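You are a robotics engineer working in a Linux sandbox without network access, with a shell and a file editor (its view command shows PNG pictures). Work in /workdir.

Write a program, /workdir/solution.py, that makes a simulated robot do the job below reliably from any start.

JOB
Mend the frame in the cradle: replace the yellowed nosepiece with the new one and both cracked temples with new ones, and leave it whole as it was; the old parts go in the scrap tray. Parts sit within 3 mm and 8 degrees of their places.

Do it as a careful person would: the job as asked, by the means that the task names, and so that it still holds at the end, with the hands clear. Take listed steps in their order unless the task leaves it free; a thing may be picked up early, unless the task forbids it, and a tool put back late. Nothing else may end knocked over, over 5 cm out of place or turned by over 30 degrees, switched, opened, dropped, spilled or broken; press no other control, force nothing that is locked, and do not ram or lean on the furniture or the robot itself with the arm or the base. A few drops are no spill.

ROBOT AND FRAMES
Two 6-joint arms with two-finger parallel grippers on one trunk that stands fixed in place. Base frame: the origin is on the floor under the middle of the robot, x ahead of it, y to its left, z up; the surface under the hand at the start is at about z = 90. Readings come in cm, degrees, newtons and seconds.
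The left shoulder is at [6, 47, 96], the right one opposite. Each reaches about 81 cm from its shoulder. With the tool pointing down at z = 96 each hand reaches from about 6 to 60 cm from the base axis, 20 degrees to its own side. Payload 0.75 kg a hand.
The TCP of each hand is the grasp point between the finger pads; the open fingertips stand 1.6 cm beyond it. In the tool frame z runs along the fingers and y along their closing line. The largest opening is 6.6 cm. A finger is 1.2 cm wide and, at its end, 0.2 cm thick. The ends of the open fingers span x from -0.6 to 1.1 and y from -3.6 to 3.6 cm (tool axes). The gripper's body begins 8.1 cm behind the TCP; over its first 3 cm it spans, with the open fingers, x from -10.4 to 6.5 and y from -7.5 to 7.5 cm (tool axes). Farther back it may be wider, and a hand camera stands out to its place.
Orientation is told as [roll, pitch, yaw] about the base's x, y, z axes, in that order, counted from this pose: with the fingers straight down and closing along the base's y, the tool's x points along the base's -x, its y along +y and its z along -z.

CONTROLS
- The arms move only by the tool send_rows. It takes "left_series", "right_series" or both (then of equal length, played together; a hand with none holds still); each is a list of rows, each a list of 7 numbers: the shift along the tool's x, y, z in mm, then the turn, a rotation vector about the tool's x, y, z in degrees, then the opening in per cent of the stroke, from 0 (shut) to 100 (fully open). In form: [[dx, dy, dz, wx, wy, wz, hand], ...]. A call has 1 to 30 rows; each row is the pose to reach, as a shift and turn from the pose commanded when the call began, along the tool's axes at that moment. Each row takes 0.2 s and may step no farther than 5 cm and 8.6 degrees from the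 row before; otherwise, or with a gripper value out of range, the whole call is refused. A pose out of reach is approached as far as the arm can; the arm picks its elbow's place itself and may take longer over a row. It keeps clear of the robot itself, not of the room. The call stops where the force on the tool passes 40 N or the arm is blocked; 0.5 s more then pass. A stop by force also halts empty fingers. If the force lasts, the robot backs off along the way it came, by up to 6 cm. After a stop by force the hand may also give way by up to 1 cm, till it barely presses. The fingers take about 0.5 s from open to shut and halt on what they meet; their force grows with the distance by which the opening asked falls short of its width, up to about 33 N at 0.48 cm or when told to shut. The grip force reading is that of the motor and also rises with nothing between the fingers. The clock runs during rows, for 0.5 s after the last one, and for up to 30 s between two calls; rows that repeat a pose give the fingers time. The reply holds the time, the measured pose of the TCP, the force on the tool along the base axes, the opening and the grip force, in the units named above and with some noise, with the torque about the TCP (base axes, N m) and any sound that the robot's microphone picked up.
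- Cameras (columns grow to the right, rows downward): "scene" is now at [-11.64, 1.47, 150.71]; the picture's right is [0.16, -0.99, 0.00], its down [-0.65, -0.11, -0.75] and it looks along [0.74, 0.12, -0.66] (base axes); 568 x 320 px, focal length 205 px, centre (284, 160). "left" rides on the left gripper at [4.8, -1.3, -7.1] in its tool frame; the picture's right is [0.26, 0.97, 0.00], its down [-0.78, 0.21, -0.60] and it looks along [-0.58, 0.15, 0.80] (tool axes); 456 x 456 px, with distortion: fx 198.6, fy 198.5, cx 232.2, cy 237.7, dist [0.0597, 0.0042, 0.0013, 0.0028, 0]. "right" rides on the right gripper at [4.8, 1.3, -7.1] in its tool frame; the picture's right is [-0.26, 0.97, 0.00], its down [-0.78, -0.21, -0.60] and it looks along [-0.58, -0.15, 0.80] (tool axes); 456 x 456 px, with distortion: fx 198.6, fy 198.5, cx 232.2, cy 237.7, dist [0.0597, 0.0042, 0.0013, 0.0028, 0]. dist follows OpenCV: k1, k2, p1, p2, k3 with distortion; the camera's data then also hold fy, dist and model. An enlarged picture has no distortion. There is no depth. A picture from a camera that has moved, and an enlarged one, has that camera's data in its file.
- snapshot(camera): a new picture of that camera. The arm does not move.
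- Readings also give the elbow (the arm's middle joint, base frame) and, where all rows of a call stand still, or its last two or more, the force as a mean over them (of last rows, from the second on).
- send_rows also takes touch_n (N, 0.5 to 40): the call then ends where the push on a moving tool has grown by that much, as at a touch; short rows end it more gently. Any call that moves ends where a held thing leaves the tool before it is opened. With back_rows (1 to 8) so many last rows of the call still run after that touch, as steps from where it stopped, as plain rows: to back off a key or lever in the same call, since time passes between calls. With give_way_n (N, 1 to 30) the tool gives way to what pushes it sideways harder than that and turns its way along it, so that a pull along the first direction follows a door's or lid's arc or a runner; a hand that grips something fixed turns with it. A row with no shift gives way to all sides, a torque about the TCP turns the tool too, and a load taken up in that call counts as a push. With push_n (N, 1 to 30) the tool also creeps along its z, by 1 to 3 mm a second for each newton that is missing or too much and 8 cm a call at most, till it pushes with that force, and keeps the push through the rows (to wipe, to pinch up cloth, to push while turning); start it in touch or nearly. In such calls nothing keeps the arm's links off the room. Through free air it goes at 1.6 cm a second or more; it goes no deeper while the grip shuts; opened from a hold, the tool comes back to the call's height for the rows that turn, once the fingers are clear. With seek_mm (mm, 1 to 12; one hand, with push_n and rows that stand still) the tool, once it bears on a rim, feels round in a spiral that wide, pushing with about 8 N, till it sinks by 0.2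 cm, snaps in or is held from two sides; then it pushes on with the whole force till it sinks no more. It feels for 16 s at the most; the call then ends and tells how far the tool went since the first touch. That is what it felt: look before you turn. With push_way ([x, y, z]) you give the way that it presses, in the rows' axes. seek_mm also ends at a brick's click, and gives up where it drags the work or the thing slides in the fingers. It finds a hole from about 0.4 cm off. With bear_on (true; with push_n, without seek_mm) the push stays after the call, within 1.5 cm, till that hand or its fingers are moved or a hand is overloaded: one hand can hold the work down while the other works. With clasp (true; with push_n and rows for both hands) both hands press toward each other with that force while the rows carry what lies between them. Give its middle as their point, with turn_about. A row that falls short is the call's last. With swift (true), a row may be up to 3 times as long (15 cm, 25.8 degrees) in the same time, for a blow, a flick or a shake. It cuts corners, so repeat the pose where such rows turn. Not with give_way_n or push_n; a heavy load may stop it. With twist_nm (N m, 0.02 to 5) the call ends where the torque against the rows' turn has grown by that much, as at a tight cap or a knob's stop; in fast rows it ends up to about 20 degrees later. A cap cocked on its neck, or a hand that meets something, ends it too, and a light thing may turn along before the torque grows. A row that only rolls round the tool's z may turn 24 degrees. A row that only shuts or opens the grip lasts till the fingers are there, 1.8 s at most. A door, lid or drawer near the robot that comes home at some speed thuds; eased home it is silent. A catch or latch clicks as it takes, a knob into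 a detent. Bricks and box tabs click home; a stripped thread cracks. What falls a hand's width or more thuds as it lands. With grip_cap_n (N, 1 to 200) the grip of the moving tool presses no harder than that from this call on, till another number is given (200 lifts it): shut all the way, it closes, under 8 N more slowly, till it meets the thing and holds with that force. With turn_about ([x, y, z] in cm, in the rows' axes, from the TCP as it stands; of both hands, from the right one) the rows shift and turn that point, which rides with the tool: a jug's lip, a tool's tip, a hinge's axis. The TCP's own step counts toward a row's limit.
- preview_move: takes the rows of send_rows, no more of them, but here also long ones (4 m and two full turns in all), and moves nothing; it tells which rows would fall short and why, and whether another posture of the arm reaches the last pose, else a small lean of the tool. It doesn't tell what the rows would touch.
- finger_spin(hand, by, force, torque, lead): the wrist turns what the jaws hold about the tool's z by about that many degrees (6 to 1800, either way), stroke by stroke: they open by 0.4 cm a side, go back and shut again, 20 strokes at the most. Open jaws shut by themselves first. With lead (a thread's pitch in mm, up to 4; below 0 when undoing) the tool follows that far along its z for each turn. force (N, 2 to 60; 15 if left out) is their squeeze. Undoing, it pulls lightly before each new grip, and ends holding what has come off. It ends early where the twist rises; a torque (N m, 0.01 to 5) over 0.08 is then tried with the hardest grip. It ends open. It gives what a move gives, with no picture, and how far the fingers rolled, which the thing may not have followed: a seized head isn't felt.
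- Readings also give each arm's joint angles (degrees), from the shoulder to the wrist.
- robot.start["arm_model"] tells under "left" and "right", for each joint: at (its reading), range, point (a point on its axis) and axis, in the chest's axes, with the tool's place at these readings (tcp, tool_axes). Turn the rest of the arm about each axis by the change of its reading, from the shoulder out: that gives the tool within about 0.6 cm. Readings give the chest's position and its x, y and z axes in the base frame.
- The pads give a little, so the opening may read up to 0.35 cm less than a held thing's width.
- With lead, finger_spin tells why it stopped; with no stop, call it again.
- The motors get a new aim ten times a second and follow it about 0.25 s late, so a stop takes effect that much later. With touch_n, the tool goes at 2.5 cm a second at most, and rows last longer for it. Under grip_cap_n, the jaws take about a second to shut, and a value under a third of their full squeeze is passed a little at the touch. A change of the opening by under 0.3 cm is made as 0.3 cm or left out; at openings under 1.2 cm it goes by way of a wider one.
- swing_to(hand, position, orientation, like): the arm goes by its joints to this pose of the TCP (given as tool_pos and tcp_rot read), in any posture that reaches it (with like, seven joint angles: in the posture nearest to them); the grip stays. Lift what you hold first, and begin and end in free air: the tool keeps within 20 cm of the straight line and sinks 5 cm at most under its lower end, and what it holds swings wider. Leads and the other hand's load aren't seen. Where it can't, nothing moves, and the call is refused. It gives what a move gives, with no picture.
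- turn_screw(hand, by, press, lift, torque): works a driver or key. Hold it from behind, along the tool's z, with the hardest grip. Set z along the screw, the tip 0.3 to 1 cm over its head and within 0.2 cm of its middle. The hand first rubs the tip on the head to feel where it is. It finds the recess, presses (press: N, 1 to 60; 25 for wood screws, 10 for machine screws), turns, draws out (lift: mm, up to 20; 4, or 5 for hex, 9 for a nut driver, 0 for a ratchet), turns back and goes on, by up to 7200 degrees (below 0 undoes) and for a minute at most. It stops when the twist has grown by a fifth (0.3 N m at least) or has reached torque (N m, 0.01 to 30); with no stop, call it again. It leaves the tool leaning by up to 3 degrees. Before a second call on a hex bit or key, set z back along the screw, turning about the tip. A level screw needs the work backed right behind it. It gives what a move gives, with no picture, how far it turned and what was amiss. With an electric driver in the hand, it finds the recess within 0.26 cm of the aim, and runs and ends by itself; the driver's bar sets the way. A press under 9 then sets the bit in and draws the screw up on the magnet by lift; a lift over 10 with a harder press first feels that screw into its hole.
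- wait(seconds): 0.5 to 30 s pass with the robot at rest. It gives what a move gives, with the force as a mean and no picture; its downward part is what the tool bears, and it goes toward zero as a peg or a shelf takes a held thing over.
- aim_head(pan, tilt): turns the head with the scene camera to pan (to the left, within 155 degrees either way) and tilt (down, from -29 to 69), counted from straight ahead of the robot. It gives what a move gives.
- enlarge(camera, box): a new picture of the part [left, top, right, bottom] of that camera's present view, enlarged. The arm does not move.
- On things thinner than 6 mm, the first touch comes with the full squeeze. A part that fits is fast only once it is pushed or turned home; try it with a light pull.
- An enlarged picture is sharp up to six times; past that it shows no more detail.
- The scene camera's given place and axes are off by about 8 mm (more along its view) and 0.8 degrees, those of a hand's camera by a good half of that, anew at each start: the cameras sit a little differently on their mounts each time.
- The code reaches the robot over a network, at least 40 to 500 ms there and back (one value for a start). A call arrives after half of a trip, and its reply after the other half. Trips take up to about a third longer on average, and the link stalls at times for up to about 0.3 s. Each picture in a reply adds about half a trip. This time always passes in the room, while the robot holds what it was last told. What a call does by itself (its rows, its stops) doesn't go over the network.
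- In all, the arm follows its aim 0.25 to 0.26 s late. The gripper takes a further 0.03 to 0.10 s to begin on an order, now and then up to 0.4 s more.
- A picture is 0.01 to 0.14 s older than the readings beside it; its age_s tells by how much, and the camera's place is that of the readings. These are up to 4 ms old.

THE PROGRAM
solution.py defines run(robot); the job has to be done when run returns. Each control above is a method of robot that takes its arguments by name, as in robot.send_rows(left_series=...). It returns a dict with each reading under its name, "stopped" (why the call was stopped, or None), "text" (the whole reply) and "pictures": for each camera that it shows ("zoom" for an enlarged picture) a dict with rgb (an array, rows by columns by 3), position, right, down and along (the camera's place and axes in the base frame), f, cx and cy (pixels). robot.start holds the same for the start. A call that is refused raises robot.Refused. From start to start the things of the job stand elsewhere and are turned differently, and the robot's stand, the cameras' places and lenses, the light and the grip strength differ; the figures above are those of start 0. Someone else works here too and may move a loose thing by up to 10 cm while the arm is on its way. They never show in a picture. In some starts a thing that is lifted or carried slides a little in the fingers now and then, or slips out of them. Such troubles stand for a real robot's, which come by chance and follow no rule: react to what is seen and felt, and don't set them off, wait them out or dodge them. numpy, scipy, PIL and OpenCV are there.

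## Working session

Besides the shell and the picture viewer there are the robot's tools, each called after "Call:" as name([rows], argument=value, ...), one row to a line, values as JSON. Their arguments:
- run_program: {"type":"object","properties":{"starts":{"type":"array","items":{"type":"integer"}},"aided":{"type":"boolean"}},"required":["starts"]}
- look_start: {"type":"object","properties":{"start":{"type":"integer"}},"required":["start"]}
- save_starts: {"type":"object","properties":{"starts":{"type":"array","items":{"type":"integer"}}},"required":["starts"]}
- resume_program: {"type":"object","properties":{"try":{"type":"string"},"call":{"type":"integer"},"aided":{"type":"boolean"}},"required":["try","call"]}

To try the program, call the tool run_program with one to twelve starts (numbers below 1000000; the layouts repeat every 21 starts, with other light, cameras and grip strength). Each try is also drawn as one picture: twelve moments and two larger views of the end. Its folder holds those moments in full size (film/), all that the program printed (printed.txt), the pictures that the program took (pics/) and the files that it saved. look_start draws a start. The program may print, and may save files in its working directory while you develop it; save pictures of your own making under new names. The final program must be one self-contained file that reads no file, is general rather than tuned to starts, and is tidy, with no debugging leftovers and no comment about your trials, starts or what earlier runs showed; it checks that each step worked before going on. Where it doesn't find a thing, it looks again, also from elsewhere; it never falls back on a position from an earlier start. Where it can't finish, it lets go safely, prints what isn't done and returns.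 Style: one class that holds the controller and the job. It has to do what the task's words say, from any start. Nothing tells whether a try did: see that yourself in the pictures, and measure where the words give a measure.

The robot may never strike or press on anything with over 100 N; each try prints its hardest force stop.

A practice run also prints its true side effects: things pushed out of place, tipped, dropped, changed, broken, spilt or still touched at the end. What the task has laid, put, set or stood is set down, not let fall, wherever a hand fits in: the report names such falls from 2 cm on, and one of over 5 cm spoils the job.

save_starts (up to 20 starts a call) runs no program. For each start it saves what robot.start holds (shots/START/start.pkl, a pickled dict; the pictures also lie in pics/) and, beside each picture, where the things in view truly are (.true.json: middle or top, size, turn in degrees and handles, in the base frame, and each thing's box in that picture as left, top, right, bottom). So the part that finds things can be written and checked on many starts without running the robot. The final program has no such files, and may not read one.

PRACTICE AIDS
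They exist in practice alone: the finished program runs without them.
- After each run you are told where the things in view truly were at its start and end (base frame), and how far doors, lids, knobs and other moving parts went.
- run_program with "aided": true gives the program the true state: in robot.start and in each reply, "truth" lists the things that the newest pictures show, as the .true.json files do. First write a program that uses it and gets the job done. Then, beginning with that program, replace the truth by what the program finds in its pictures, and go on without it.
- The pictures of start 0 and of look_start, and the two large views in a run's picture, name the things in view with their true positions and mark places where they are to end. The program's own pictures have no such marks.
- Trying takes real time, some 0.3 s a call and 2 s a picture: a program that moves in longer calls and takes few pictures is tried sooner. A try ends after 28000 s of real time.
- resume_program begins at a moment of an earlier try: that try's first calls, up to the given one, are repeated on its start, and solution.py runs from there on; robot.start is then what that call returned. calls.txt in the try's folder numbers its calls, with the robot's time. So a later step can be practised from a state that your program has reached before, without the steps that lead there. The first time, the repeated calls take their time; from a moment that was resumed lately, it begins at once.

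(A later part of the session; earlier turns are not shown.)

```bash
cd /workdir; wc -l src/*.py dev/*.py | tail -40; cat dev/mk.sh; cat src/a_geo.py src/b_shapes.py
```

```text
    18 dev/lib1.py
    32 dev/lib2.py
    16 dev/lo.py
    22 dev/models.py
    15 dev/mont.py
    14 dev/p1.py
     4 dev/p2.py
     7 dev/p3.py
    48 dev/plan1.py
    55 dev/plan2.py
    33 dev/plan3.py
    12 dev/plot.py
    11 dev/q1.py
     3 dev/q2.py
    15 dev/q3.py
    11 dev/q4.py
    16 dev/q5.py
    15 dev/r1.py
     8 dev/r2.py
    12 dev/r3.py
    26 dev/rep.py
    22 dev/summ.py
    13 dev/t1.py
    16 dev/t10.py
    21 dev/t11.py
     6 dev/t2.py
    11 dev/t3.py
    20 dev/t4.py
     5 dev/t5.py
     8 dev/t6.py
     8 dev/t7.py
    31 dev/t8.py
    16 dev/t9.py
    18 dev/u1.py
    10 dev/u2.py
    21 dev/u3.py
    13 dev/u4.py
    22 dev/util.py
   121 dev/vis.py
  4805 total
cd /workdir
cat src/a_geo.py src/b_shapes.py src/c_vision.py src/d_core.py $(ls src/[e-y]_*.py 2>/dev/null) dev/hooks.py > solution.py; cp solution.py dev/S.py
if [ -n "$1" ]; then python3 -c "
import json,glob
print('STATE = %r' % json.load(open(glob.glob('/workdir/runs/$1*/states.json')[0]))['$2'])" >> solution.py; fi
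cat >> solution.py
"""Mend the spectacle frame in the cradle: a new nosepiece and two new temples.

Lengths are in cm, angles in degrees, poses are 4 x 4 matrices.  The motors' readings are
off by centimetres and degrees, so every hand measures its own error against the work with
its camera before it touches anything.
"""
from contextlib import suppress
from itertools import islice, product
from types import SimpleNamespace as Bag

import cv2
import numpy as np
from scipy.ndimage import percentile_filter
from scipy.spatial.transform import Rotation

# ------------------------------------------------------------------------------ poses

X, Y, Z = np.eye(3)


def turn(vector):
    """Rotation matrices of rotation vectors."""
    vector = np.asarray(vector, float)
    matrix = Rotation.from_rotvec(vector.reshape(-1, 3), degrees=True).as_matrix()
    return matrix.reshape(vector.shape + (3,))


def about(axis, degrees):
    return turn(np.multiply.outer(degrees, axis))


def angle(R):
    return Rotation.from_matrix(R[:3, :3]).as_rotvec(degrees=True)


def pose(R=np.eye(3), p=(0, 0, 0)):
    T = np.zeros(np.broadcast_shapes(np.shape(R)[:-2], np.shape(p)[:-1]) + (4, 4))
    T[..., :3, :3], T[..., :3, 3], T[..., 3, 3] = R, p, 1
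    return T


def shift(p):
    return pose(p=p)


def inv(T):
    return np.linalg.inv(T)


def put(T, points):
    """The points as the pose, or each of a stack of poses, places them."""
    points = np.asarray(points, float)
    place = T[:3, 3] if T.ndim == 2 else T[:, None, :3, 3]
    return points @ np.swapaxes(T[..., :3, :3], -1, -2) + place


def length(v):
    return np.linalg.norm(v, axis=-1)


def heading(v):
    return np.degrees(np.arctan2(v[..., 1], v[..., 0]))


def lean(T):
    """How far the z axis of a pose is from upright."""
    return np.degrees(np.arccos(np.clip(T[..., 2, 2], -1, 1)))


def best_of(merit, count):
    """The indices of the highest merits, leaving out the impossible."""
    return [i for i in np.argsort(-merit)[:count] if merit[i] > -np.inf]


def spread_out(poses, merit, count):
    """The best few poses that aren't much alike."""
    chosen = []
    while len(chosen) < count and (merit > -np.inf).any():
        chosen.append(poses[merit.argmax()])
        unlike = length(put(poses, -8 * Z[None])[:, 0] - put(chosen[-1], -8 * Z))
        merit = np.where(unlike > 3.5, merit, -np.inf)
    return chosen


# ------------------------------------------------------------------------------- arms

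UPPER_ARM, FOREARM, WRIST, CRANK = 30.594, 30.0, 19.98, 11.31
LOWEST = np.array([-170, -95, 27, -168, 12, -170])
HIGHEST = np.array([170, 66, 160, 168, 120, 170])
SLACK = np.array([0.3, 0.65, 0.3, 0.25, 0.2, 0.25])     # half the dead band of each joint
STIFFNESS = np.array([135, 340, 400, 88, 130, 40])      # of each joint, N cm per degree
SHOULDER_JOINT, WRIST_JOINTS = np.array([(0, 1, 0, 0, 0, 0), (0, 0, 0, 1, 1, 0)])
STROKE, EMPTY = 6.6, 0.12                               # openings of the fingers
FINGERTIP = np.array([0.33, 0, 1.6])
FINGERS_DOWN = np.diag([-1.0, 1, -1])
STAND_OFF = shift(-3.5 * Z)                             # from a grip back along the fingers


def arm_model(name):
    """An arm as the robot believes it; the shoulder's place and the joints' errors are learnt."""
    side = 1 if name == "left" else -1
    axes = [(0.256 * side, 0.967, 0), (-0.776, 0.205 * side, -0.597), (-0.577, 0.153 * side, 0.802)]
    return Bag(name=name, side=side, shoulder=np.array([6, 47 * side, 96.0]), error=np.zeros(6),
               camera=pose(np.transpose(axes), (4.8, -1.3 * side, -7.1)))


def pointing(yaw, tilt, spin=0):
    """Hand axes: the fingers lean by tilt towards yaw and are rolled by spin."""
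    return about(Z, yaw) @ about(-Y, tilt) @ FINGERS_DOWN @ about(Z, spin)


def tips_at(point, R, depth=0):
    """The hand's pose whose fingertips reach past the point by depth."""
    return pose(R, point) @ shift(np.multiply.outer(depth, Z) - FINGERTIP)


def tips_on(point, R):
    """The hand's pose whose shut fingertips stand on the point with their lowest corner."""
    return pose(R, point) @ shift(np.multiply.outer(np.clip(3 * R[..., 2, 0], -0.45, 0.45), X) - FINGERTIP)


def joints_for(arm, T):
    """Inverse kinematics; a pose out of reach gives a straight elbow."""
    R = T[..., :3, :3]
    w = T[..., :3, 3] - WRIST * R[..., 2] - arm.shoulder
    cosine = ((w * w).sum(-1) - UPPER_ARM ** 2 - FOREARM ** 2) / (2 * UPPER_ARM * FOREARM)
    bend = np.arccos(np.clip(cosine, -1, 1))
    lift = np.arctan2(length(w[..., :2]), w[..., 2]) - np.arctan2(
        FOREARM * np.sin(bend), UPPER_ARM + FOREARM * np.cos(bend))
    lift, bend = np.degrees(lift), np.degrees(bend)
    M = np.swapaxes(about(Z, heading(w)) @ about(Y, lift + bend), -1, -2) @ R
    roll = heading(M[..., 2, :2] * (-1, 1))
    q = [heading(w), lift - CRANK, bend + CRANK, heading(M[..., 2]), lean(M), roll]
    return np.stack(q, -1) - arm.error


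def links_at(arm, q):
    """Forward kinematics: the poses of the forearm (at the elbow) and of the hand."""
    q = np.moveaxis(q + arm.error, -1, 0)
    waist = about(Z, q[0])
    elbow = arm.shoulder + UPPER_ARM * (waist @ about(Y, q[1] + CRANK))[..., 2]
    forearm = waist @ about(Y, q[1] + q[2]) @ about(Z, q[3])
    R = forearm @ about(Y, q[4]) @ about(Z, q[5])
    return pose(forearm, elbow), pose(R, elbow + FOREARM * forearm[..., 2] + WRIST * R[..., 2])


def hand_at(arm, q):
    return links_at(arm, q)[1]


def levers(arm, q, point):
    """Per degree of each joint: the shift of a point that rides with the hand, and the turn."""
    moves = hand_at(arm, q + 0.01 * np.eye(6)) @ inv(hand_at(arm, q))
    return np.array([np.r_[put(T, point) - point, angle(T)] for T in moves]).T * 100


def reserve(arm, T):
    """Degrees left to the nearest joint limit; below zero where the pose can't be taken."""
    q = joints_for(arm, T)
    return np.minimum(q - LOWEST, HIGHEST - q).min(-1)


# ------------------------------------------------------------------- solids and clearance

CORNERS = np.array(list(product((-1.0, 1.0), repeat=3)))
BEVELS = np.array([v / length(v) for v in (CORNERS[1:] + 1) / 2])
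EDGES = [(i, i | bit) for i in range(8) for bit in (1, 2, 4) if not i & bit]
FACES = np.array([[i for i in range(8) if bool(i & bit) == side][:3]
                  for bit in (1, 2, 4) for side in (False, True)])


def rounded(corners, bevel):
    """Points on a box whose edges are rounded."""
    return (corners[:, None] + CORNERS[:, None] * (BEVELS * 1.04 - 1) * bevel).reshape(-1, 3) if bevel else corners


def block(middle, size, bevel=0, R=np.eye(3)):
    """The corners of a box."""
    return rounded(CORNERS * size / 2, bevel) @ R.T + middle


def span(x0, x1, y0, y1, z0, z1, bevel=0):
    low, high = np.array([x0, y0, z0]), np.array([x1, y1, z1])
    return block((low + high) / 2, high - low, bevel)


def wedge(back, front, bevel=0):
    """Corners between two rectangles, each given as x0, x1, y0, y1, z."""
    return rounded(np.array([(r[i], r[2 + j], r[4]) for i in (0, 1) for j in (0, 1) for r in (back, front)]), bevel)


def placed(T, pieces):
    return [put(T, piece) for piece in pieces]


def solid(boxes):
    """Six-sided boxes as their planes, their corners and points along their edges."""
    boxes = np.array(boxes)
    a, b, c = np.moveaxis(boxes[:, FACES], 2, 0)
    normal = np.cross(b - a, c - a)
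    normal *= (np.sign(((a - boxes.mean(1)[:, None]) * normal).sum(2)) / length(normal))[..., None]
    planes = np.concatenate([normal, -(normal * a).sum(2, keepdims=True)], 2)
    edges = [np.linspace(box[i], box[j], int(min(length(box[i] - box[j]), 20) / 1.1) + 2)[1:-1]
             for box in boxes for i, j in EDGES]
    corners = boxes.reshape(-1, 3)
    return Bag(planes=planes.swapaxes(0, 1).astype("f4"), corners=corners,
               points=np.concatenate(edges + [corners]))


def distance(points, body):
    """The least distance of each row of points from a solid."""
    points = points.astype("f4")
    outside = points @ body.planes[0, :, :3].T + body.planes[0, :, 3]
    for plane in body.planes[1:]:
        np.maximum(outside, points @ plane[:, :3].T + plane[:, 3], out=outside)
    return outside.min((-1, -2))


def clearance(mover, poses, room):
    """The gap between the room and a solid at each of its poses."""
    chunks = np.array_split(poses, len(poses) // 40 + 1)
    return np.concatenate([np.minimum(distance(put(T, mover.points), room),
                                      distance(put(inv(T), room.corners), mover)) for T in chunks])


def blocked(a, b, body):
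    """Whether the lines from the points a to the points b pass through a solid."""
    fa, fb = (np.einsum("...i,fmi->...fm", p.astype("f4"), body.planes[..., :3]) + body.planes[..., 3]
              for p in np.broadcast_arrays(a, b))
    t = fa / np.where(fa == fb, 1, fa - fb)
    enter = np.where(fa > 0, np.where(fb > 0, 2, t), 0).max(-2)
    return (enter < np.where(fb > 0, t, 1).min(-2)).any(-1)


def fingertip_shape(gap):
    finger = wedge((-1.85, 1.75, 0.43, 2.15, -3), (-0.17, 0.83, 0, 0.15, 1.6)) + gap / 2 * Y
    return [finger, finger * (1, -1, 1)]


def hand_shape(arm, gap):
    """Everything of a hand behind its fingertips."""
    root = wedge((-2.8, 3, 0.4, 2.5, -7.5), (-1.85, 1.75, 0.43, 2.15, -3)) + gap / 2 * Y
    lens = -1.4 * arm.side
    return [root, root * (1, -1, 1),
            span(-2.6, 3.3, -7.6, 7.6, -10.4, -7.5), span(-3.7, 1.5, -2.1, 2.1, -14, -10),
            span(-10.7, -3.5, -2.3, 2.3, -14.4, -9.8), span(-2.8, 2.8, -3, 3, -22.5, -14),
            span(3.3, 6.6, lens - 1.3, lens + 1.3, -9.5, -6.9)]


FOREARM_SHAPE = span(-3, 3, -3, 3, 0, FOREARM + 2)


# ----------------------------------------------------------------------------- the work
# The origin of a thing is on the bench under its middle; that of a part is where its peg begins.

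BENCH, LENS_TOP, NOSE_TOP, TRAY_FLOOR = 90.0, 1.5, 1.12, 0.4
SEATS = {"left": shift((0.8, 6.35, 2.48)), "right": shift((0.8, -6.35, 2.48)), "nose": shift((0.8, 0, 2.29))}
HOLDERS = {"left": shift((4.5, 2.4, 1.6)), "right": shift((4.5, -2.4, 1.6))}
CRADLE_RIDGES = [(span(-2.7, -2.25, -4.6, 4.6, 1.2, 1.7), -X), (span(2.25, 2.7, -4.6, 4.6, 1.2, 1.7), X),
                 (span(-0.4, 2, 6.95, 7.4, 1.2, 1.7), Y), (span(-0.4, 2, -7.4, -6.95, 1.2, 1.7), -Y)]


def grid(*choices):
    """Every combination of the choices, as one array for each."""
    return np.array(list(product(*choices)), float).T


def both_sides(pieces):
    return pieces + [piece * (1, -1, 1) for piece in pieces]


def thing(name, colour, shape, bulk, marks, yaws, rests=(np.eye(4),), sure=0.5, **more):
    """Something on the bench: its shape is what is seen, its bulk what the arms keep clear of.

    Marks are points to aim cameras at, yaws and rests the ways in which it may lie, and sure is
    the share of its outline that has to match.
    """
    return Bag(name=name, colour=colour, shape=shape, bulk=bulk, marks=np.array(marks, float),
               yaws=yaws, rests=rests, rest=rests[0], sure=sure, at=None, handled=False, not_at=[], **more)


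def others(things, without):
    return [thing for thing in things if all(thing is not other for other in without)]


def boxes_of(things, kind="bulk"):
    return [box for thing in things if thing.at is not None for box in placed(thing.at, getattr(thing, kind))]


def resting(shape, *turns):
    """The poses in which a shape lies on the bench when turned so."""
    return [pose(R, -(np.concatenate(shape) @ R[2]).min() * Z) for R in turns]


def rim():
    """A lens's rim: a tube along a rounded rectangle, in convex pieces."""
    t, u = np.radians(np.arange(0, 361, 11.25)), np.radians(np.arange(0, 360, 22.5))
    way, half = np.c_[np.cos(t), np.sin(t), 0 * t], np.array([1.9, 2.35, 1])
    line, out = np.sign(way) * np.abs(way) ** 0.56 * half, np.sign(way) * np.abs(way) ** 1.44 / half
    rings = (line + (0, 3.3, 1.44))[:, None] + 0.24 * (
        (out / length(out)[:, None])[:, None] * np.cos(u)[:, None] + np.outer(np.sin(u), Z))
    return [np.r_[a, b] for a, b in zip(rings, rings[1:])]


def slab(half_x, half_y, radius, height):
    """A plate with rounded corners."""
    x, y, z, t = grid((-1, 1), (-1, 1), (0, height), np.radians(range(0, 91, 15)))
    return np.c_[x * (half_x - radius + radius * np.cos(t)), y * (half_y - radius + radius * np.sin(t)), z]


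def spectacle_frame():
    hinge = [span(0.22, 1.38, 5.6, 6.8, 1.2, 1.8, 0.1), span(0.225, 1.375, 5.925, 6.775, 1.7, 2.48)]
    bridge = [span(0.34, 1.26, -1.1, 1.1, 1.2, 1.68, 0.08), span(0.42, 1.18, -0.525, 0.525, 1.6, 2.28)]
    cradle = [span(-3.2, 3.2, -9.8, 9.8, 0, 0.5), span(-3.2, 3.2, -7.8, 7.8, 0, 1.7)]
    marks = [(1.9 * np.cos(a), side * (3.3 + 2.4 * np.sin(a)), 1.7)
             for side in (1, -1) for a in np.radians(range(0, 360, 36))] + [(0.8, 6.9, 1.7), (0.8, -6.9, 1.7)]
    return thing("frame", "blue", both_sides(rim() + hinge) + bridge, cradle + both_sides(hinge[1:]),
                 marks, range(-30, 31, 10), sure=0.4)


def scrap_tray():
    walls = both_sides([span(-9.5, 9.5, 5.1, 5.5, 0, 3.5)])
    walls += [span(x - 0.2, x + 0.2, -5.5, 5.5, 0, 3.5) for x in (-9.3, 9.3)]
    marks = np.c_[grid((-9.5, -3, 3, 9.5), (-5.5, 5.5), (3.5,)).T]
    return thing("scrap tray", "red", [slab(9.5, 5.5, 1, 3.5)], walls, marks, range(-90, 90, 10))


def spares_board():
    holders = both_sides([span(3.65, 5.35, 1.9, 2.9, 0.8, 3.4)]) + [span(-4.6, -2.4, -1.1, 1.1, 0.8, 2.2)]
    marks = np.c_[grid((-7, 0, 7), (-5, 5), (0.8,)).T]
    return thing("spares board", "green", [slab(7, 5, 0.75, 0.8)], [span(-7, 7, -5, 5, 0, 0.8)] + holders,
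                 marks, range(-90, 90, 10))


def temple(name, colour, seat):
    """A temple, gripped by the faces or the edges of its shank."""
    def pieces(bevel):
        return [wedge((-0.555, 0.555, -0.21, 0.21, 0), (-0.3, 0.3, -0.21, 0.21, 10.18), bevel),
                block((-1.22, 0, 11.61), (0.86, 0.42, 3.55), bevel, about(Y, -32.5)),
                span(-0.3, 0.3, -0.15, 0.15, -0.61, 0.2, bevel / 2)]

    marks = [(0, 0, z) for z in (-0.6, 1, 2.5, 7, 10)] + [(-2.2, 0, 13.2)]
    height, yaw, skew, tilt, spin = grid((3.5, 4.5, 6, 8), range(0, 360, 90), (0, -12, 12), range(30, 96, 8), (0, 180))
    by_edges = yaw % 180 > 0
    grips = tips_at(np.outer(height, Z), pointing(yaw + skew, tilt, spin), np.where(by_edges, 0.65, 0.85))
    y, way, yaw, slope, roll = grid((-2, 0, 2), (0, 180), (-15, 0, 15), (75, 90, 105), range(0, 360, 30))
    middle = np.array([-0.7, 0, 6.5])
    scrapped = pose(about(Z, way + yaw) @ about(Y, slope) @ about(Z, roll), np.outer(y, Y)) @ shift(-middle)
    return thing(name, colour, pieces(0.08), pieces(0), marks, range(0, 360, 10), resting(pieces(0), about(X, 90), about(X, -90)),
                 seat=seat, peg=0.6, top=None, near_peg=np.array(marks[:3]), middle=middle, opening=2.2, grips=grips, scrapped=scrapped,
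                 grip_cost=0.03 * height + 0.03 * np.abs(skew) + 0.004 * np.abs(tilt - 65),
                 fit_cost=np.where((skew == 0) & (spin == 0), 0.1 * height + 1.4 * by_edges, np.inf))


def nosepiece(name, colour):
    """A nosepiece, gripped across its wings or from the end of a wing to the back of its bar."""
    def pieces(bevel):
        wing = block((-0.625, 0.754, 0.6), (2.1, 0.45, 1.02), 0.87 * bevel, about(Z, -13))
        return [span(-0.4, 0.4, -0.81, 0.81, 0, 1.12, bevel), *both_sides([wing]),
                span(-0.135, 0.135, -0.29, 0.29, -0.49, 0.1)]

    marks = [(0, 0, -0.5), *np.concatenate(both_sides([np.array([(0.3, 0.7, 1.1), (-1.6, 1, 1.1), (-1.6, 1, 0.1)])]))]
    yaw, tilt, bank, spin = grid((0, 180), (*range(0, 65, 8), 120, 135, 150), (0, -10, 10), (0, 180))
    across = tips_at(np.array([-0.55, 0, 0.6]), about(X, bank) @ pointing(yaw, tilt, spin), 0.35)
    grip_cost, fit_cost = 0.004 * tilt + 0.04 * np.abs(bank), np.where(tilt < 90, 0.03 * np.abs(bank), np.inf)
    side, skew, tilt, bank, spin = grid((1, -1), (0, 13, 24), range(0, 65, 8), (0, -10, 10, 20), (0, 180))
    along = tips_at(np.c_[0 * side - 0.62, -0.72 * side, 0 * side + 0.6],
                    about(Y, bank) @ pointing(side * (90 + skew), tilt, spin), 0.35)
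    grip_cost = np.r_[grip_cost, 0.3 + 0.004 * tilt + 0.025 * np.abs(bank) + 0.01 * np.abs(skew - 10)]
    x, y, yaw, slope, roll = grid((-4, 0, 4), (-2, 0, 2), range(0, 360, 30), (-30, 0, 30), (-40, 0, 40))
    middle = np.array([-0.6, 0, 0.5])
    scrapped = pose(about(Z, yaw) @ about(Y, slope) @ about(X, roll), np.c_[x, y, 0 * x]) @ shift(-middle)
    rests = resting(pieces(0.12), *(about(Y, pitch) @ about(X, roll) for pitch, roll in (
        (-20, 0), (90, 0), (5, 41), (5, -41), (11, 90), (11, -90), (-90, 0), (0, 180))))
    return thing(name, colour, pieces(0.22), pieces(0), marks, range(0, 360, 15), rests,
                 seat="nose", peg=0.5, top=NOSE_TOP, near_peg=np.array(marks), middle=middle, opening=3.2, grips=np.r_[across, along], scrapped=scrapped,
                 grip_cost=grip_cost, fit_cost=np.r_[fit_cost, np.full(len(along), np.inf)])
```

```bash
cd /workdir; cat src/c_vision.py
```

```text
# ------------------------------------------------------------------------------ pictures


def view_of(picture, correction=np.eye(4)):
    """An undistorted picture, rid of its colour cast, with the corrected pose of its camera."""
    axes = np.stack([picture["right"], picture["down"], picture["along"]], 1)
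    T = correction @ pose(Rotation.from_matrix(axes).as_matrix(), picture["position"])
    image = cv2.GaussianBlur(picture["rgb"].astype("f4"), (0, 0), 0.8)
    some = image[::4, ::4].reshape(-1, 3)
    grey = some[(some.min(1) > 0.75 * some.max(1)) & (some.min(1) > 70) & (some.max(1) < 245)]
    if len(grey) > 500:
        image *= np.median(grey.mean(1, keepdims=True) / grey, 0)
    return Bag(T=T, image=image, size=np.array(image.shape[1::-1]), f=picture["f"],
               centre=np.array([picture["cx"], picture["cy"]], float), masks={}, hide=[], from_head=False)


def pixels(view, points):
    local = put(inv(view.T), points)
    return local[..., :2] / np.maximum(local[..., 2:], 0.3) * view.f + view.centre


def rays(view, uv):
    uv = (np.asarray(uv, float) - view.centre) / view.f
    ray = np.concatenate([uv, np.ones(uv.shape[:-1] + (1,))], -1) @ view.T[:3, :3].T
    return ray / length(ray)[..., None]


def on_level(view, uv, z):
    """Where the pixels' rays meet a level plane."""
    ray = rays(view, uv)
    return view.T[:3, 3] + ray * (z - view.T[2, 3]) / ray[..., 2:]


def brighter(view):
    """The brightness of each pixel over that of the unshaded bench round it; only small things stand out."""
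    grey = view.image.min(2)
    cm = int(np.clip(view.f / (view.T[2, 3] - BENCH), 3, 60))
    opened = cv2.morphologyEx(grey, cv2.MORPH_OPEN, np.ones((2 * cm + 1, 2 * cm + 1), "u1"))
    bench = percentile_filter(cv2.resize(grey, 2 * view.size // cm, interpolation=cv2.INTER_AREA), 80, 15)
    return grey / (np.maximum(opened, cv2.resize(bench, view.size)) + 1)


def mask(view, colour):
    """How well each pixel has the colour, from 0 to 1."""
    if colour not in view.masks:
        r, g, b = np.moveaxis(view.image, 2, 0)
        most, least = view.image.max(2), view.image.min(2)
        share = {
            "blue": lambda: ((b - np.maximum(r, g)) / (b + 12) - 0.19) / 0.16,
            "pale blue": lambda: (0.16 - np.abs((b - r) / (b + 12) - 0.24)) / 0.06,
            "green": lambda: ((g - np.maximum(r, b)) / (g + 12) - 0.10) / 0.08,
            "red": lambda: ((r - np.maximum(g, b)) / (r + 12) - 0.30) / 0.15,
            "yellow": lambda: ((np.minimum(r, 1.3 * g) - b) / (r + 12) - 0.45) / 0.15,
            "black": lambda: (75 - most) / 20,
            "white": lambda: np.minimum((brighter(view) - 1.07) / 0.15, (least / (most + 1) - 0.65) / 0.1),
        }[colour]()
        view.masks[colour] = np.clip(share, 0, 1).astype("f4")
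    return view.masks[colour]


def sample(image, uv):
    uv = np.asarray(uv, "f4")
    return cv2.remap(image, uv[..., 0], uv[..., 1], cv2.INTER_LINEAR, borderMode=cv2.BORDER_REPLICATE)


def cover(view, pieces, scale=1):
    """The pixels that convex pieces cover."""
    canvas = np.zeros(np.round(view.size[::-1] * scale).astype(int), "u1")
    for piece in pieces:
        if ((piece - view.T[:3, 3]) @ view.T[:3, 2]).min() > 0.5:
            hull = cv2.convexHull(((pixels(view, piece) + 0.5) * scale - 0.5).astype("f4"))
            cv2.fillConvexPoly(canvas, np.round(hull * 16).astype("i4"), 1, shift=4)
    return canvas


def outline(view, pieces, hide=(), step=4):
    """Samples along the silhouette: points, their pixels and the outward normals."""
    found = [np.zeros((0, 7))]
    for piece in pieces:
        depth = (piece - view.T[:3, 3]) @ view.T[:3, 2]
        uv = pixels(view, piece)
        if depth.min() < 0.5 or (uv.max(0) < 0).any() or (uv.min(0) > view.size).any():
            continue
        a = cv2.convexHull(uv.astype("f4"), returnPoints=False)[:, 0]
        b = np.roll(a, -1)
        side = length(uv[b] - uv[a]) + 1e-9
        way = np.r_[0, np.cumsum(side)]
        along = np.arange(step / 2, way[-1], step)
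        i = np.searchsorted(way, along) - 1
        a, b, t = a[i], b[i], ((along - way[i]) / side[i])[:, None]
        deep = t * depth[a, None] / (t * depth[a, None] + (1 - t) * depth[b, None])
        normal = (uv[b] - uv[a])[:, ::-1] * (1, -1) / side[i, None]
        found.append(np.c_[piece[a] + deep * (piece[b] - piece[a]), uv[a] + t * (uv[b] - uv[a]), normal])
    found = np.concatenate(found)
    found = found[((found[:, 3:5] > 3) & (found[:, 3:5] < view.size - 4)).all(1)]
    u, v = np.round(found[:, 3:5] + 2 * found[:, 5:]).astype(int).T
    covered = cover(view, pieces) | cv2.dilate(cover(view, hide), np.ones((7, 7), "u1"))
    return np.split(found[covered[v, u] == 0], (3, 5), axis=1)


def nearest_edges(view, uv, normal, reach, colour):
    """Along each normal: the offset of the best edge out of the colour, and its strength."""
    steps = np.arange(-int(reach) - 5, int(reach) + 6.0)
    line = uv[:, None] + steps[:, None] * normal[:, None]
    seen = sample(view.image, line)
    slope = np.zeros(seen.shape[:2])
    slope[:, 1:-1] = length(seen[:, 2:] - seen[:, :-2])
    strength = slope / (slope + 25) * ((line > 0) & (line < view.size - 1)).all(2)
    if colour:
        share = sample(mask(view, colour), line)
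        strength[:, 3:-3] *= np.clip(share[:, :-6] - share[:, 6:], 0, 1)
    nearness = np.exp(-0.5 * (steps / max(0.8 * reach, 1.5)) ** 2)
    rows = np.arange(len(uv))
    best = (strength * nearness)[:, 5:-5].argmax(1) + 5
    weight = strength[rows, best]
    best += slope[rows[:, None], best[:, None] + np.arange(-2, 3)].argmax(1) - 2
    around = best[:, None] + np.arange(-2, 3)
    peak = np.maximum(slope[rows[:, None], around] - 0.5 * slope[rows, best, None], 0) + 1e-6
    return (peak * steps[around]).sum(1) / peak.sum(1), np.where(weight > 0.15, weight, 0)


def fit(pieces, T, views, colour, spread, reaches=(16, 10, 6, 4, 3, 3), prior=None, pivot=None):
    """Move a shape from the pose T until its silhouette lies on the edges in the views.

    Spread tells how far (three shifts, three turns) it may be from the prior pose.  Returns the
    pose, the share and number of silhouette samples matched, and the covariance about the pivot.
    """
    prior = T if prior is None else prior
    pivot = np.concatenate(pieces).mean(0) if pivot is None else pivot
    for reach in reaches:
        middle, terms = put(T, pivot), []
        for view in views:
            points, uv, normal = outline(view, placed(T, pieces), view.hide)
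            if len(points):
                local = put(inv(view.T), points)
                across = np.c_[normal, -(normal * local[:, :2]).sum(1) / local[:, 2]]
                gain = view.f / local[:, 2:] * across @ view.T[:3, :3].T
                terms.append(np.c_[gain, np.radians(np.cross(points - middle, gain)),
                                   np.c_[nearest_edges(view, uv, normal, reach, colour)]])
        if not terms:
            return Bag(T=T, share=0, count=0, crispness=0)
        terms = np.concatenate(terms)
        J, offset, weight = terms[:, :6], terms[:, 6], terms[:, 7]
        back = np.r_[put(prior, pivot) - middle, angle(prior @ inv(T))]
        spring = np.diag((6 + reach ** 2 / 2) / np.square(spread))
        step = np.zeros(6)
        for width in (1, 0.6, 0.4, 0.3, 0.3):
            w = weight / (1 + ((offset - J @ step) / max(0.7, reach * width)) ** 2)
            step = np.linalg.solve(J.T @ (J * w[:, None]) + spring, J.T @ (w * offset) + spring @ back)
        T = shift(middle + step[:3]) @ pose(turn(step[3:])) @ shift(-middle) @ T
    matched = (weight > 0) & (np.abs(offset - J @ step) < 1.5)
    doubt = np.linalg.inv(J[matched].T @ J[matched] / 9 + np.diag(1 / np.square(spread)))
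    return Bag(T=T, share=matched.mean(), count=matched.sum(), crispness=(weight * matched).mean(), doubt=doubt)


def slide(pieces, trials, view, colour, reach):
    """Rough search: each trial pose swung about the camera to cover the colour; the best first."""
    scale = 0.35
    border = int(reach * scale) + 1
    field = (mask(view, colour) - 0.25) * (1 - cover(view, view.hide))
    field = np.pad(cv2.resize(field, tuple(np.round(view.size * scale).astype(int)), interpolation=cv2.INTER_AREA), border)
    eye, found = view.T[:3, 3], []
    for T in trials:
        stencil = cover(view, placed(T, pieces), scale).astype("f4")
        _, score, _, at = cv2.minMaxLoc(cv2.matchTemplate(field, stencil, cv2.TM_CCORR))
        uv = np.clip(pixels(view, put(T, np.concatenate(pieces).mean(0))), 0, view.size)
        swing = turn(np.degrees(np.cross(rays(view, uv), rays(view, uv + (np.array(at) - border) / scale))))
        found.append((score / np.sqrt(stencil.sum() + 1), shift(eye) @ pose(swing) @ shift(-eye) @ T))
    return [T for _, T in sorted(found, key=lambda item: -item[0])]


def near_and_far(view, T, middle, rolls=(-6, -3, 0, 3, 6), scales=(0.9, 0.95, 1, 1.05, 1.1)):
    """Trial poses that are rolled about, and moved along, the line of sight."""
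    eye = view.T[:3, 3]
    return [shift(eye + (middle - eye) * far) @ pose(about((middle - eye) / length(middle - eye), roll))
            @ shift(-middle) @ T for roll, far in product(rolls, scales)]


def lying(thing, rest, yaw, point):
    """The pose of a thing that rests on the bench with its middle over the point."""
    T = pose(about(Z, yaw)) @ rest
    return shift(np.r_[(point - put(T, thing.marks.mean(0)))[:2], BENCH]) @ T


def grounded(view, thing, rest, T):
    """The resting pose that looks most like T."""
    middle, spin = thing.marks.mean(0), (T @ inv(rest))[:3, :3]
    point = on_level(view, pixels(view, put(T, middle)), BENCH + put(rest, middle)[2])
    return lying(thing, rest, heading(spin[:2, 0] + spin[1::-1, 1] * (1, -1)), point)


def edge_colour(thing):
    """White is too like the bench to tell edges by."""
    return None if thing.colour == "white" else thing.colour


def worth(seen):
    return seen.share * min(seen.count, 40)


def refit(view, thing, rest, T, spread):
    """Fit a resting thing.  The head tells its distance badly, so there it is set back on the bench."""
    twist = 0.05 if getattr(thing, "place", None) == "board" else 10 * spread
    seen = fit(thing.shape, T, [view], edge_colour(thing), (spread, spread, 1 if view.from_head else 0.3, 1, 1, twist))
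    seen.rest, seen.T = rest, grounded(view, thing, rest, seen.T) if view.from_head else seen.T
    if not edge_colour(thing):      # the bench's grain makes faint edges anywhere
        seen.share = min(seen.share, 1.2 * seen.crispness)
    return seen


def match(view, thing, point, reach):
    """The best fit of a thing that lies within reach of a point; once handled, it may rest in any way."""
    reach = reach * view.f / length(point - view.T[:3, 3])
    return max((refit(view, thing, rest, grounded(view, thing, rest, T), 1) for rest in thing.rests[:None if thing.handled else 1]
                for T in slide(thing.shape, [lying(thing, rest, yaw, point) for yaw in thing.yaws],
                               view, thing.colour, reach)[:5]), key=worth)


def miscoloured(part, T, views, seat):
    """How much of a temple's end isn't blue where its shank would be, or is blue where its peg would be."""
    wrong, whole = 0, 1
    above_mouth = np.clip(put(inv(T), seat[:3, 3])[2], -part.peg, 0)
    for view in views:
        shank, peg = (cover(view, [put(T, np.c_[piece[:, :2], np.clip(piece[:, 2], above_mouth, 1)])]) for piece in part.shape[::2])
        seen, blue = 1 - cover(view, view.hide), mask(view, part.colour)
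        wrong += (seen * np.where(shank, 1 - blue, peg * blue)).sum()
        whole += (seen * (shank | peg)).sum()
    return wrong / whole


def fit_held(part, hand, views, seat):
    """Fit a part that the hand holds; it is where it was, unless it fits clearly better having slid.

    The pads keep a temple from twisting, which is better than its glossy faces would show.
    """
    was, spread = hand @ part.in_hand, (0.3, 0.3, 0.3, 3, 3, 2) if part.top else (0.3, 0.3, 0.08, 3, 3, 0.02)

    def measure(up, across, pivot, reaches):
        T = hand @ shift(FINGERTIP) @ pose(about(Y, pivot)) @ shift(-FINGERTIP) @ part.in_hand
        T = shift(up * T[:3, 2] + across * np.cross(T[:3, 2], hand[:3, 1])) @ T
        seen = fit(part.shape[:-1], T, views, edge_colour(part), spread, reaches, pivot=0 * Z)
        seen = fit(part.shape, seen.T, views, None, spread, (5, 4, 3), prior=T, pivot=0 * Z)
        seen.wrong = 0 if part.top else miscoloured(part, seen.T, views, seat)
        sunk = max(seat[2, 3] - seen.T[2, 3] - 0.1, 0)
        seen.merit = seen.share - seen.wrong - sunk - 0.1 * length((seen.T - was)[:3, 3]) - 0.004 * abs(pivot)
        return seen

    fits = [measure(0, 0, 0, reaches) for reaches in ((12, 8, 5), (30, 20, 12, 8, 5))]
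    if max(seen.merit for seen in fits) < 0.66:
        fits += [measure(*slid, (24, 14, 8, 5)) for slid in grid(np.arange(-0.8, 1.3, 0.4), (-0.35, 0, 0.35), (-14, 0, 14)).T]
    return max(fits, key=lambda seen: seen.merit * np.sqrt(seen.count / seen.share if seen.share else 0))


def unexplained(view, colour):
    """The mask of a colour without what the things known account for."""
    return mask(view, colour) * (1 - cv2.dilate(cover(view, view.hide), np.ones((5, 5), "u1")))


def blobs(view, colour, radius, region):
    """The points of a region of the bench round which most of a colour shows, the likeliest first."""
    width = 0.4 * radius * view.f / length(region.mean(0) - view.T[:3, 3])
    found = unexplained(view, colour) * cover(view, [region])
    mass = cv2.GaussianBlur(found, (0, 0), width) - 0.7 * cv2.GaussianBlur(found, (0, 0), 2 * width)
    while mass.max() > 0.004:
        uv = cv2.minMaxLoc(mass)[3]
        cv2.circle(mass, uv, int(3 * width), 0, -1)
        yield on_level(view, uv, BENCH + 1)


def patches(view, colour):
    """The outlines, at the bench's level, of the sizeable patches of a colour."""
    found = cv2.morphologyEx((unexplained(view, colour) > 0.5).astype("u1"), cv2.MORPH_CLOSE, np.ones((7, 7), "u1"))
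    outlines = [on_level(view, uv[:, 0], BENCH + 0.5)
                for uv in cv2.findContours(found, cv2.RETR_EXTERNAL, cv2.CHAIN_APPROX_SIMPLE)[0]]
    return [points for points in outlines if cv2.contourArea(cv2.convexHull(points[:, :2].astype("f4"))) > 5]
```

```bash
cd /workdir; cat src/d_core.py
```

```text
# ------------------------------------------------------------------------------- the job


class Mender:
    """The controller and the job.  A step that goes wrong raises RuntimeError and is tried again."""

    def __init__(self, robot):
        self.robot = robot
        self.now = dict(robot.start)
        self.lenses = dict(robot.start["pictures"])
        self.sounds = ""
        self.left, self.right = self.arms = [arm_model(name) for name in ("left", "right")]
        for arm, other in zip(self.arms, self.arms[::-1]):
            arm.other, arm.believed = other, arm_model(arm.name)
            arm.doubt = np.diag(np.square([1.5, 1, 1.2, 3, 2, 2, 1, 1, 0.3]))   # of errors and shoulder
            arm.checked_at = self.joints(arm)       # joint angles at the last measurement
            arm.mount = np.eye(4)                   # error of the camera's place in the hand
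            arm.slack = SLACK.copy()
            arm.lead = np.zeros(6)                  # how far each joint's command is ahead
            arm.opening = STROKE
            arm.load = None                         # the part in the hand
        self.frame, self.tray, self.board = spectacle_frame(), scrap_tray(), spares_board()
        self.old = [temple("cracked left temple", "pale blue", "left"),
                    temple("cracked right temple", "pale blue", "right"), nosepiece("yellowed nosepiece", "yellow")]
        self.new = [nosepiece("new nosepiece", "white"),
                    temple("new right temple", "blue", "right"), temple("new left temple", "blue", "left")]
        self.parts = self.old + self.new
        for part, place in zip(self.parts, ("seat", "seat", "seat", "bench", "board", "board")):
            part.place = place
        self.bench = Bag(name="bench", at=shift(BENCH * Z), bulk=[span(15, 100, -90, 90, -10, 0)])
        self.clutter = Bag(name="clutter", at=shift(BENCH * Z), bulk=[span(24, 100, -90, 90, 0, 16)])

    # ---- readings

    def call(self, control, **arguments):
        reply = getattr(self.robot, control)(**arguments)
        self.now.update(reply)
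        self.sounds += "".join(line for line in reply["text"].splitlines() if line.startswith("heard"))
        for arm in self.arms:
            if arm.load and self.gap(arm) < EMPTY:
                part = self.unload(arm, "bench")
                part.at, arm.lead = None, np.zeros(6) if reply.get("stopped") else arm.lead
                raise RuntimeError(f"the {part.name} slipped out of the {arm.name} hand")
        return reply

    def reading(self, arm):
        R = Rotation.from_euler("xyz", self.now[arm.name + "_tcp_rot"], degrees=True).as_matrix()
        return pose(R @ FINGERS_DOWN, self.now[arm.name + "_tool_pos"])

    def joints(self, arm):
        return joints_for(arm.believed, self.reading(arm))

    def hand(self, arm):
        return hand_at(arm, self.joints(arm))

    def gap(self, arm):
        return self.now[arm.name + "_finger_gap"]

    def held(self, arm):
        """The pose of the part in a hand."""
        return self.hand(arm) @ arm.load.in_hand

    def load(self, arm, part):
        """Count a part as held; a temple squares up between the pads."""
        part.in_hand = inv(self.hand(arm)) @ part.at
        if not part.top:
            part.in_hand = part.in_hand @ pose(about(Z, (heading(part.in_hand[1]) + 45) % 90 - 45))
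        arm.load, part.at, part.place, part.handled, part.not_at = part, None, "hand", True, []

    def unload(self, arm, place):
        part = arm.load
        part.at, part.place, arm.load = self.held(arm), place, None
        return part

    def seat(self, part):
        return self.frame.at @ SEATS[part.seat]

    # ---- motion

    def send(self, arm, steps, **options):
        """Rows to poses that are given in the axes of the hand's last command."""
        share = float(100 * arm.opening / STROKE)
        rows = [[*map(float, T[:3, 3] * 10), *map(float, angle(T)), share] for T in steps]
        return self.call("send_rows", **{arm.name + "_series": rows}, **options)

    def command(self, arm, aims, **options):
        """Command these joint angles in turn; tells whether nothing stopped them."""
        last = self.joints(arm) + arm.lead
        aims = np.concatenate([self.between(arm, a, b, 1.3) for a, b in zip([last, *aims], aims)])
        for rows in np.array_split(aims, (len(aims) + 29) // 30):
            steps, last = inv(hand_at(arm.believed, last)) @ hand_at(arm.believed, rows), rows[-1]
            if self.send(arm, steps, **options)["stopped"]:
                arm.lead = np.zeros(6)
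                return False
            arm.lead = last - self.joints(arm)
        return True

    def play(self, arm, path, free=True, **options):
        """Follow joint angles, commanding each joint ahead by its dead band, which free moves learn."""
        for part in np.array_split(path, (len(path) + 26) // 27):
            begin, before = self.joints(arm), arm.lead
            lead, anchor, aims = before, begin, []
            for q in part:
                moves = np.abs(q - anchor) > (0.04, 0.04, 0.05, 0.1, 0.1, 0.1)
                lead = np.where(moves, np.sign(q - anchor) * arm.slack, lead)
                anchor = np.where(moves, q, anchor)
                aims.append(anchor + lead)
            if not self.command(arm, aims, **options):
                return False
            end = self.joints(arm)
            went = (end - begin) * np.sign(lead) > 0.15
            if free and np.abs(end - begin).max() < 12:
                short = np.clip((anchor - end) * np.sign(lead), -0.5, 0.5)
                turned = went & (lead * before < -0.8 * arm.slack ** 2)
                arm.slack = np.clip(arm.slack + 0.15 * turned * short, 0.4 * SLACK, 2 * SLACK)
            arm.lead = np.clip(np.where(went, lead * 2, arm.lead), -arm.slack, arm.slack)
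        return True

    def line(self, arm, goal, step=1.5, **options):
        """Move straight to a pose."""
        T = self.hand(arm)
        way, swing = goal[:3, 3] - T[:3, 3], angle(goal @ inv(T))
        t = np.linspace(0, 1, int(max(length(way) / step, length(swing) / 4)) + 2)[1:, None]
        poses = pose(turn(t * swing) @ T[:3, :3], T[:3, 3] + t * way)
        return self.play(arm, joints_for(arm, poses), **options)

    def settle(self, arm, goal, within, tries=2):
        """Move straight to a pose and correct until the fingertips are there."""
        for _ in range(tries):
            if not self.line(arm, goal):
                raise RuntimeError(f"the {arm.name} hand was stopped on its way")
            miss = length(put(self.hand(arm), FINGERTIP) - put(goal, FINGERTIP))
            if miss < within:
                return
        if miss > within + 0.5:
            raise RuntimeError(f"the {arm.name} hand doesn't get to its place")

    def reach_with(self, arm, joints, point, goal):
        """The change of some joints that takes a point of the hand nearest to the goal, and their levers."""
        here = put(self.hand(arm), point)
        lever = levers(arm, self.joints(arm), here)[:3] * joints
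        return np.linalg.solve(lever.T @ lever + 0.001 * np.eye(6), lever.T @ (goal - here)), lever

    def trim(self, arm, point, goal, within, later=0):
        """Correct sideways with the wrist while the big joints rest, since their jerks are the larger.

        What the joints in later can do is left for them.
        """
        self.command(arm, [self.joints(arm) + arm.lead * WRIST_JOINTS])
        self.misses = []  #DEV
        for _ in range(8):
            arm.lead *= WRIST_JOINTS
            change, lever = self.reach_with(arm, WRIST_JOINTS + later, point, goal)
            self.misses.append(length(lever[:2] @ (change * WRIST_JOINTS)))  #DEV
            if length(lever[:2] @ (change * WRIST_JOINTS)) < within:
                return
            self.play(arm, [self.joints(arm) + change * WRIST_JOINTS])

    def descend(self, arm, T, beyond):
        """Go down to a pose or a touch; the joints' friction alone can pass for a light one."""
        for touch in 4, 8:
            if put(self.hand(arm), FINGERTIP)[2] > put(T, FINGERTIP)[2] + 0.25:
                self.line(arm, shift(-beyond * Z) @ T, 0.4, free=False, touch_n=touch)

    def bear(self, arm, goal, point, force, rows=2):
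        """Hold a pose and wind the joints up so that a point exerts the force."""
        q, begin = joints_for(arm, goal), self.joints(arm) + arm.lead
        wind = np.degrees(force @ levers(arm, q, put(goal, point))[:3]) / STIFFNESS
        return self.command(arm, np.linspace(begin, q + wind, rows + 1)[1:])

    def fingers(self, arm, opening):
        if opening != arm.opening:
            arm.opening = opening
            self.send(arm, [np.eye(4)] * 2)

    # ---- keeping clear

    def body(self, arm, opening=None):
        """The boxes of a hand, of its fingertips and of its load, in the hand's axes."""
        opening = self.gap(arm) if opening is None else opening
        load = placed(arm.load.in_hand, arm.load.bulk) if arm.load else []
        return hand_shape(arm, opening) + fingertip_shape(opening) + load

    def bulk(self, arm, T=None, opening=None):
        """The boxes of a hand and its forearm in the room."""
        forearm, T = links_at(arm, self.joints(arm) if T is None else joints_for(arm, T))
        return placed(T, self.body(arm, opening)) + [put(forearm, FOREARM_SHAPE)]

    def room(self, *without):
        return boxes_of(others([self.bench, self.clutter, self.frame, self.tray, self.board, *self.parts], without))

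    def gaps(self, arm, q, body, room):
        """The clearance of the hand and its forearm at each row of joint angles."""
        forearm, T = links_at(arm, q)
        axis = put(forearm, np.outer(np.arange(0, FOREARM + 1, 3), Z))
        return np.minimum(clearance(body, T, room), distance(axis, room) - 3.5)

    def free_space(self, arm, poses, body, room, moves=()):
        """The clearance at each pose; -inf where it, or a move from it, is out of reach."""
        gaps = np.full(len(poses), -np.inf)
        if len(poses):
            good = np.min([reserve(arm, shift(move) @ poses) for move in (0 * Z, *moves)], 0) > 1
            if good.any():
                gaps[good] = self.gaps(arm, joints_for(arm, poses[good]), solid(body), solid(room))
        return gaps

    def between(self, arm, a, b, pace=1):
        """Joint angles from a to b in steps that make good rows."""
        T = hand_at(arm, np.linspace(a, b, 9))
        way = length(np.diff(T[:, :3, 3], axis=0)).max()
        swing = max(length(angle(U @ inv(V))) for U, V in zip(T[1:], T))
        return np.linspace(a, b, int(8 / pace * max(way / 2.8, swing / 6, np.abs(b - a).max() / 64)) + 2)[1:]

    def route(self, arm, goal, margin, sideways):
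        """Joint angles of a way to the goal that keeps the margin, except near its ends."""
        body, room = solid(self.body(arm)), solid(self.room() + self.bulk(arm.other))
        ends = np.array([self.joints(arm), joints_for(arm, goal)])
        poses, tight = hand_at(arm, ends), self.gaps(arm, ends, body, room)
        known = {}

        def free(a, b):
            if (*a, *b) not in known:
                q = np.linspace(a, b, 2 * len(self.between(arm, a, b)) + 1)
                away = length(hand_at(arm, q)[:, None, :3, 3] - poses[:, :3, 3])
                need = np.minimum((tight - 0.2 + 0.04 * margin * away).min(1), margin)
                known[(*a, *b)] = (self.gaps(arm, q, body, room) >= need).all()
            return known[(*a, *b)]

        stops = []
        for q, T in zip(ends, poses):
            inward = (arm.shoulder - T[:3, 3]) * (1, 1, 0) / length(arm.shoulder - T[:3, 3])
            aside = [0 * Z, 9 * inward] + [sideways * v for v in (X, -X, Y, -Y) if sideways]
            near = np.array([shift(up * Z - back * T[:3, 2] + way) @ T
                             for up, back, way in product((0, 5, 11, 19), (0, 5, 11), aside)])[1:]
            stops.append([q, *joints_for(arm, near[reserve(arm, near) > -3])])
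        ways = [np.array([ends[0], a, b, ends[1]]) for a, b in product(*stops)]
        for way in sorted(ways, key=lambda w: length(np.diff(w, axis=0) * (3, 3, 2, 1, 1, 0.5)).sum()):
            if free(*way[:2]) and free(*way[2:]) and free(*way[1:3]):
                return np.concatenate([self.between(arm, a, b) for a, b in zip(way, way[1:])])
        return None

    def travel(self, arm, goal):
        """Go to a pose in free air round everything that is known."""
        for margin, sideways in (3.5, 0), (2.2, 0), (2.2, 4), (1.2, 2):
            path = self.route(arm, goal, margin, sideways)
            if path is not None:
                if not self.play(arm, path):
                    raise RuntimeError(f"the {arm.name} arm was stopped on its way")
                return
        raise RuntimeError(f"the {arm.name} arm has no free way")

    def park(self, *arms):
        """Take the hands out of the way and out of the head's view."""
        for arm in arms:
            T = pose(pointing(-45 * arm.side, 10), (26, 38 * arm.side, BENCH + 28))
            if length(self.hand(arm)[:3, 3] - T[:3, 3]) > 6:
                self.travel(arm, T)
```

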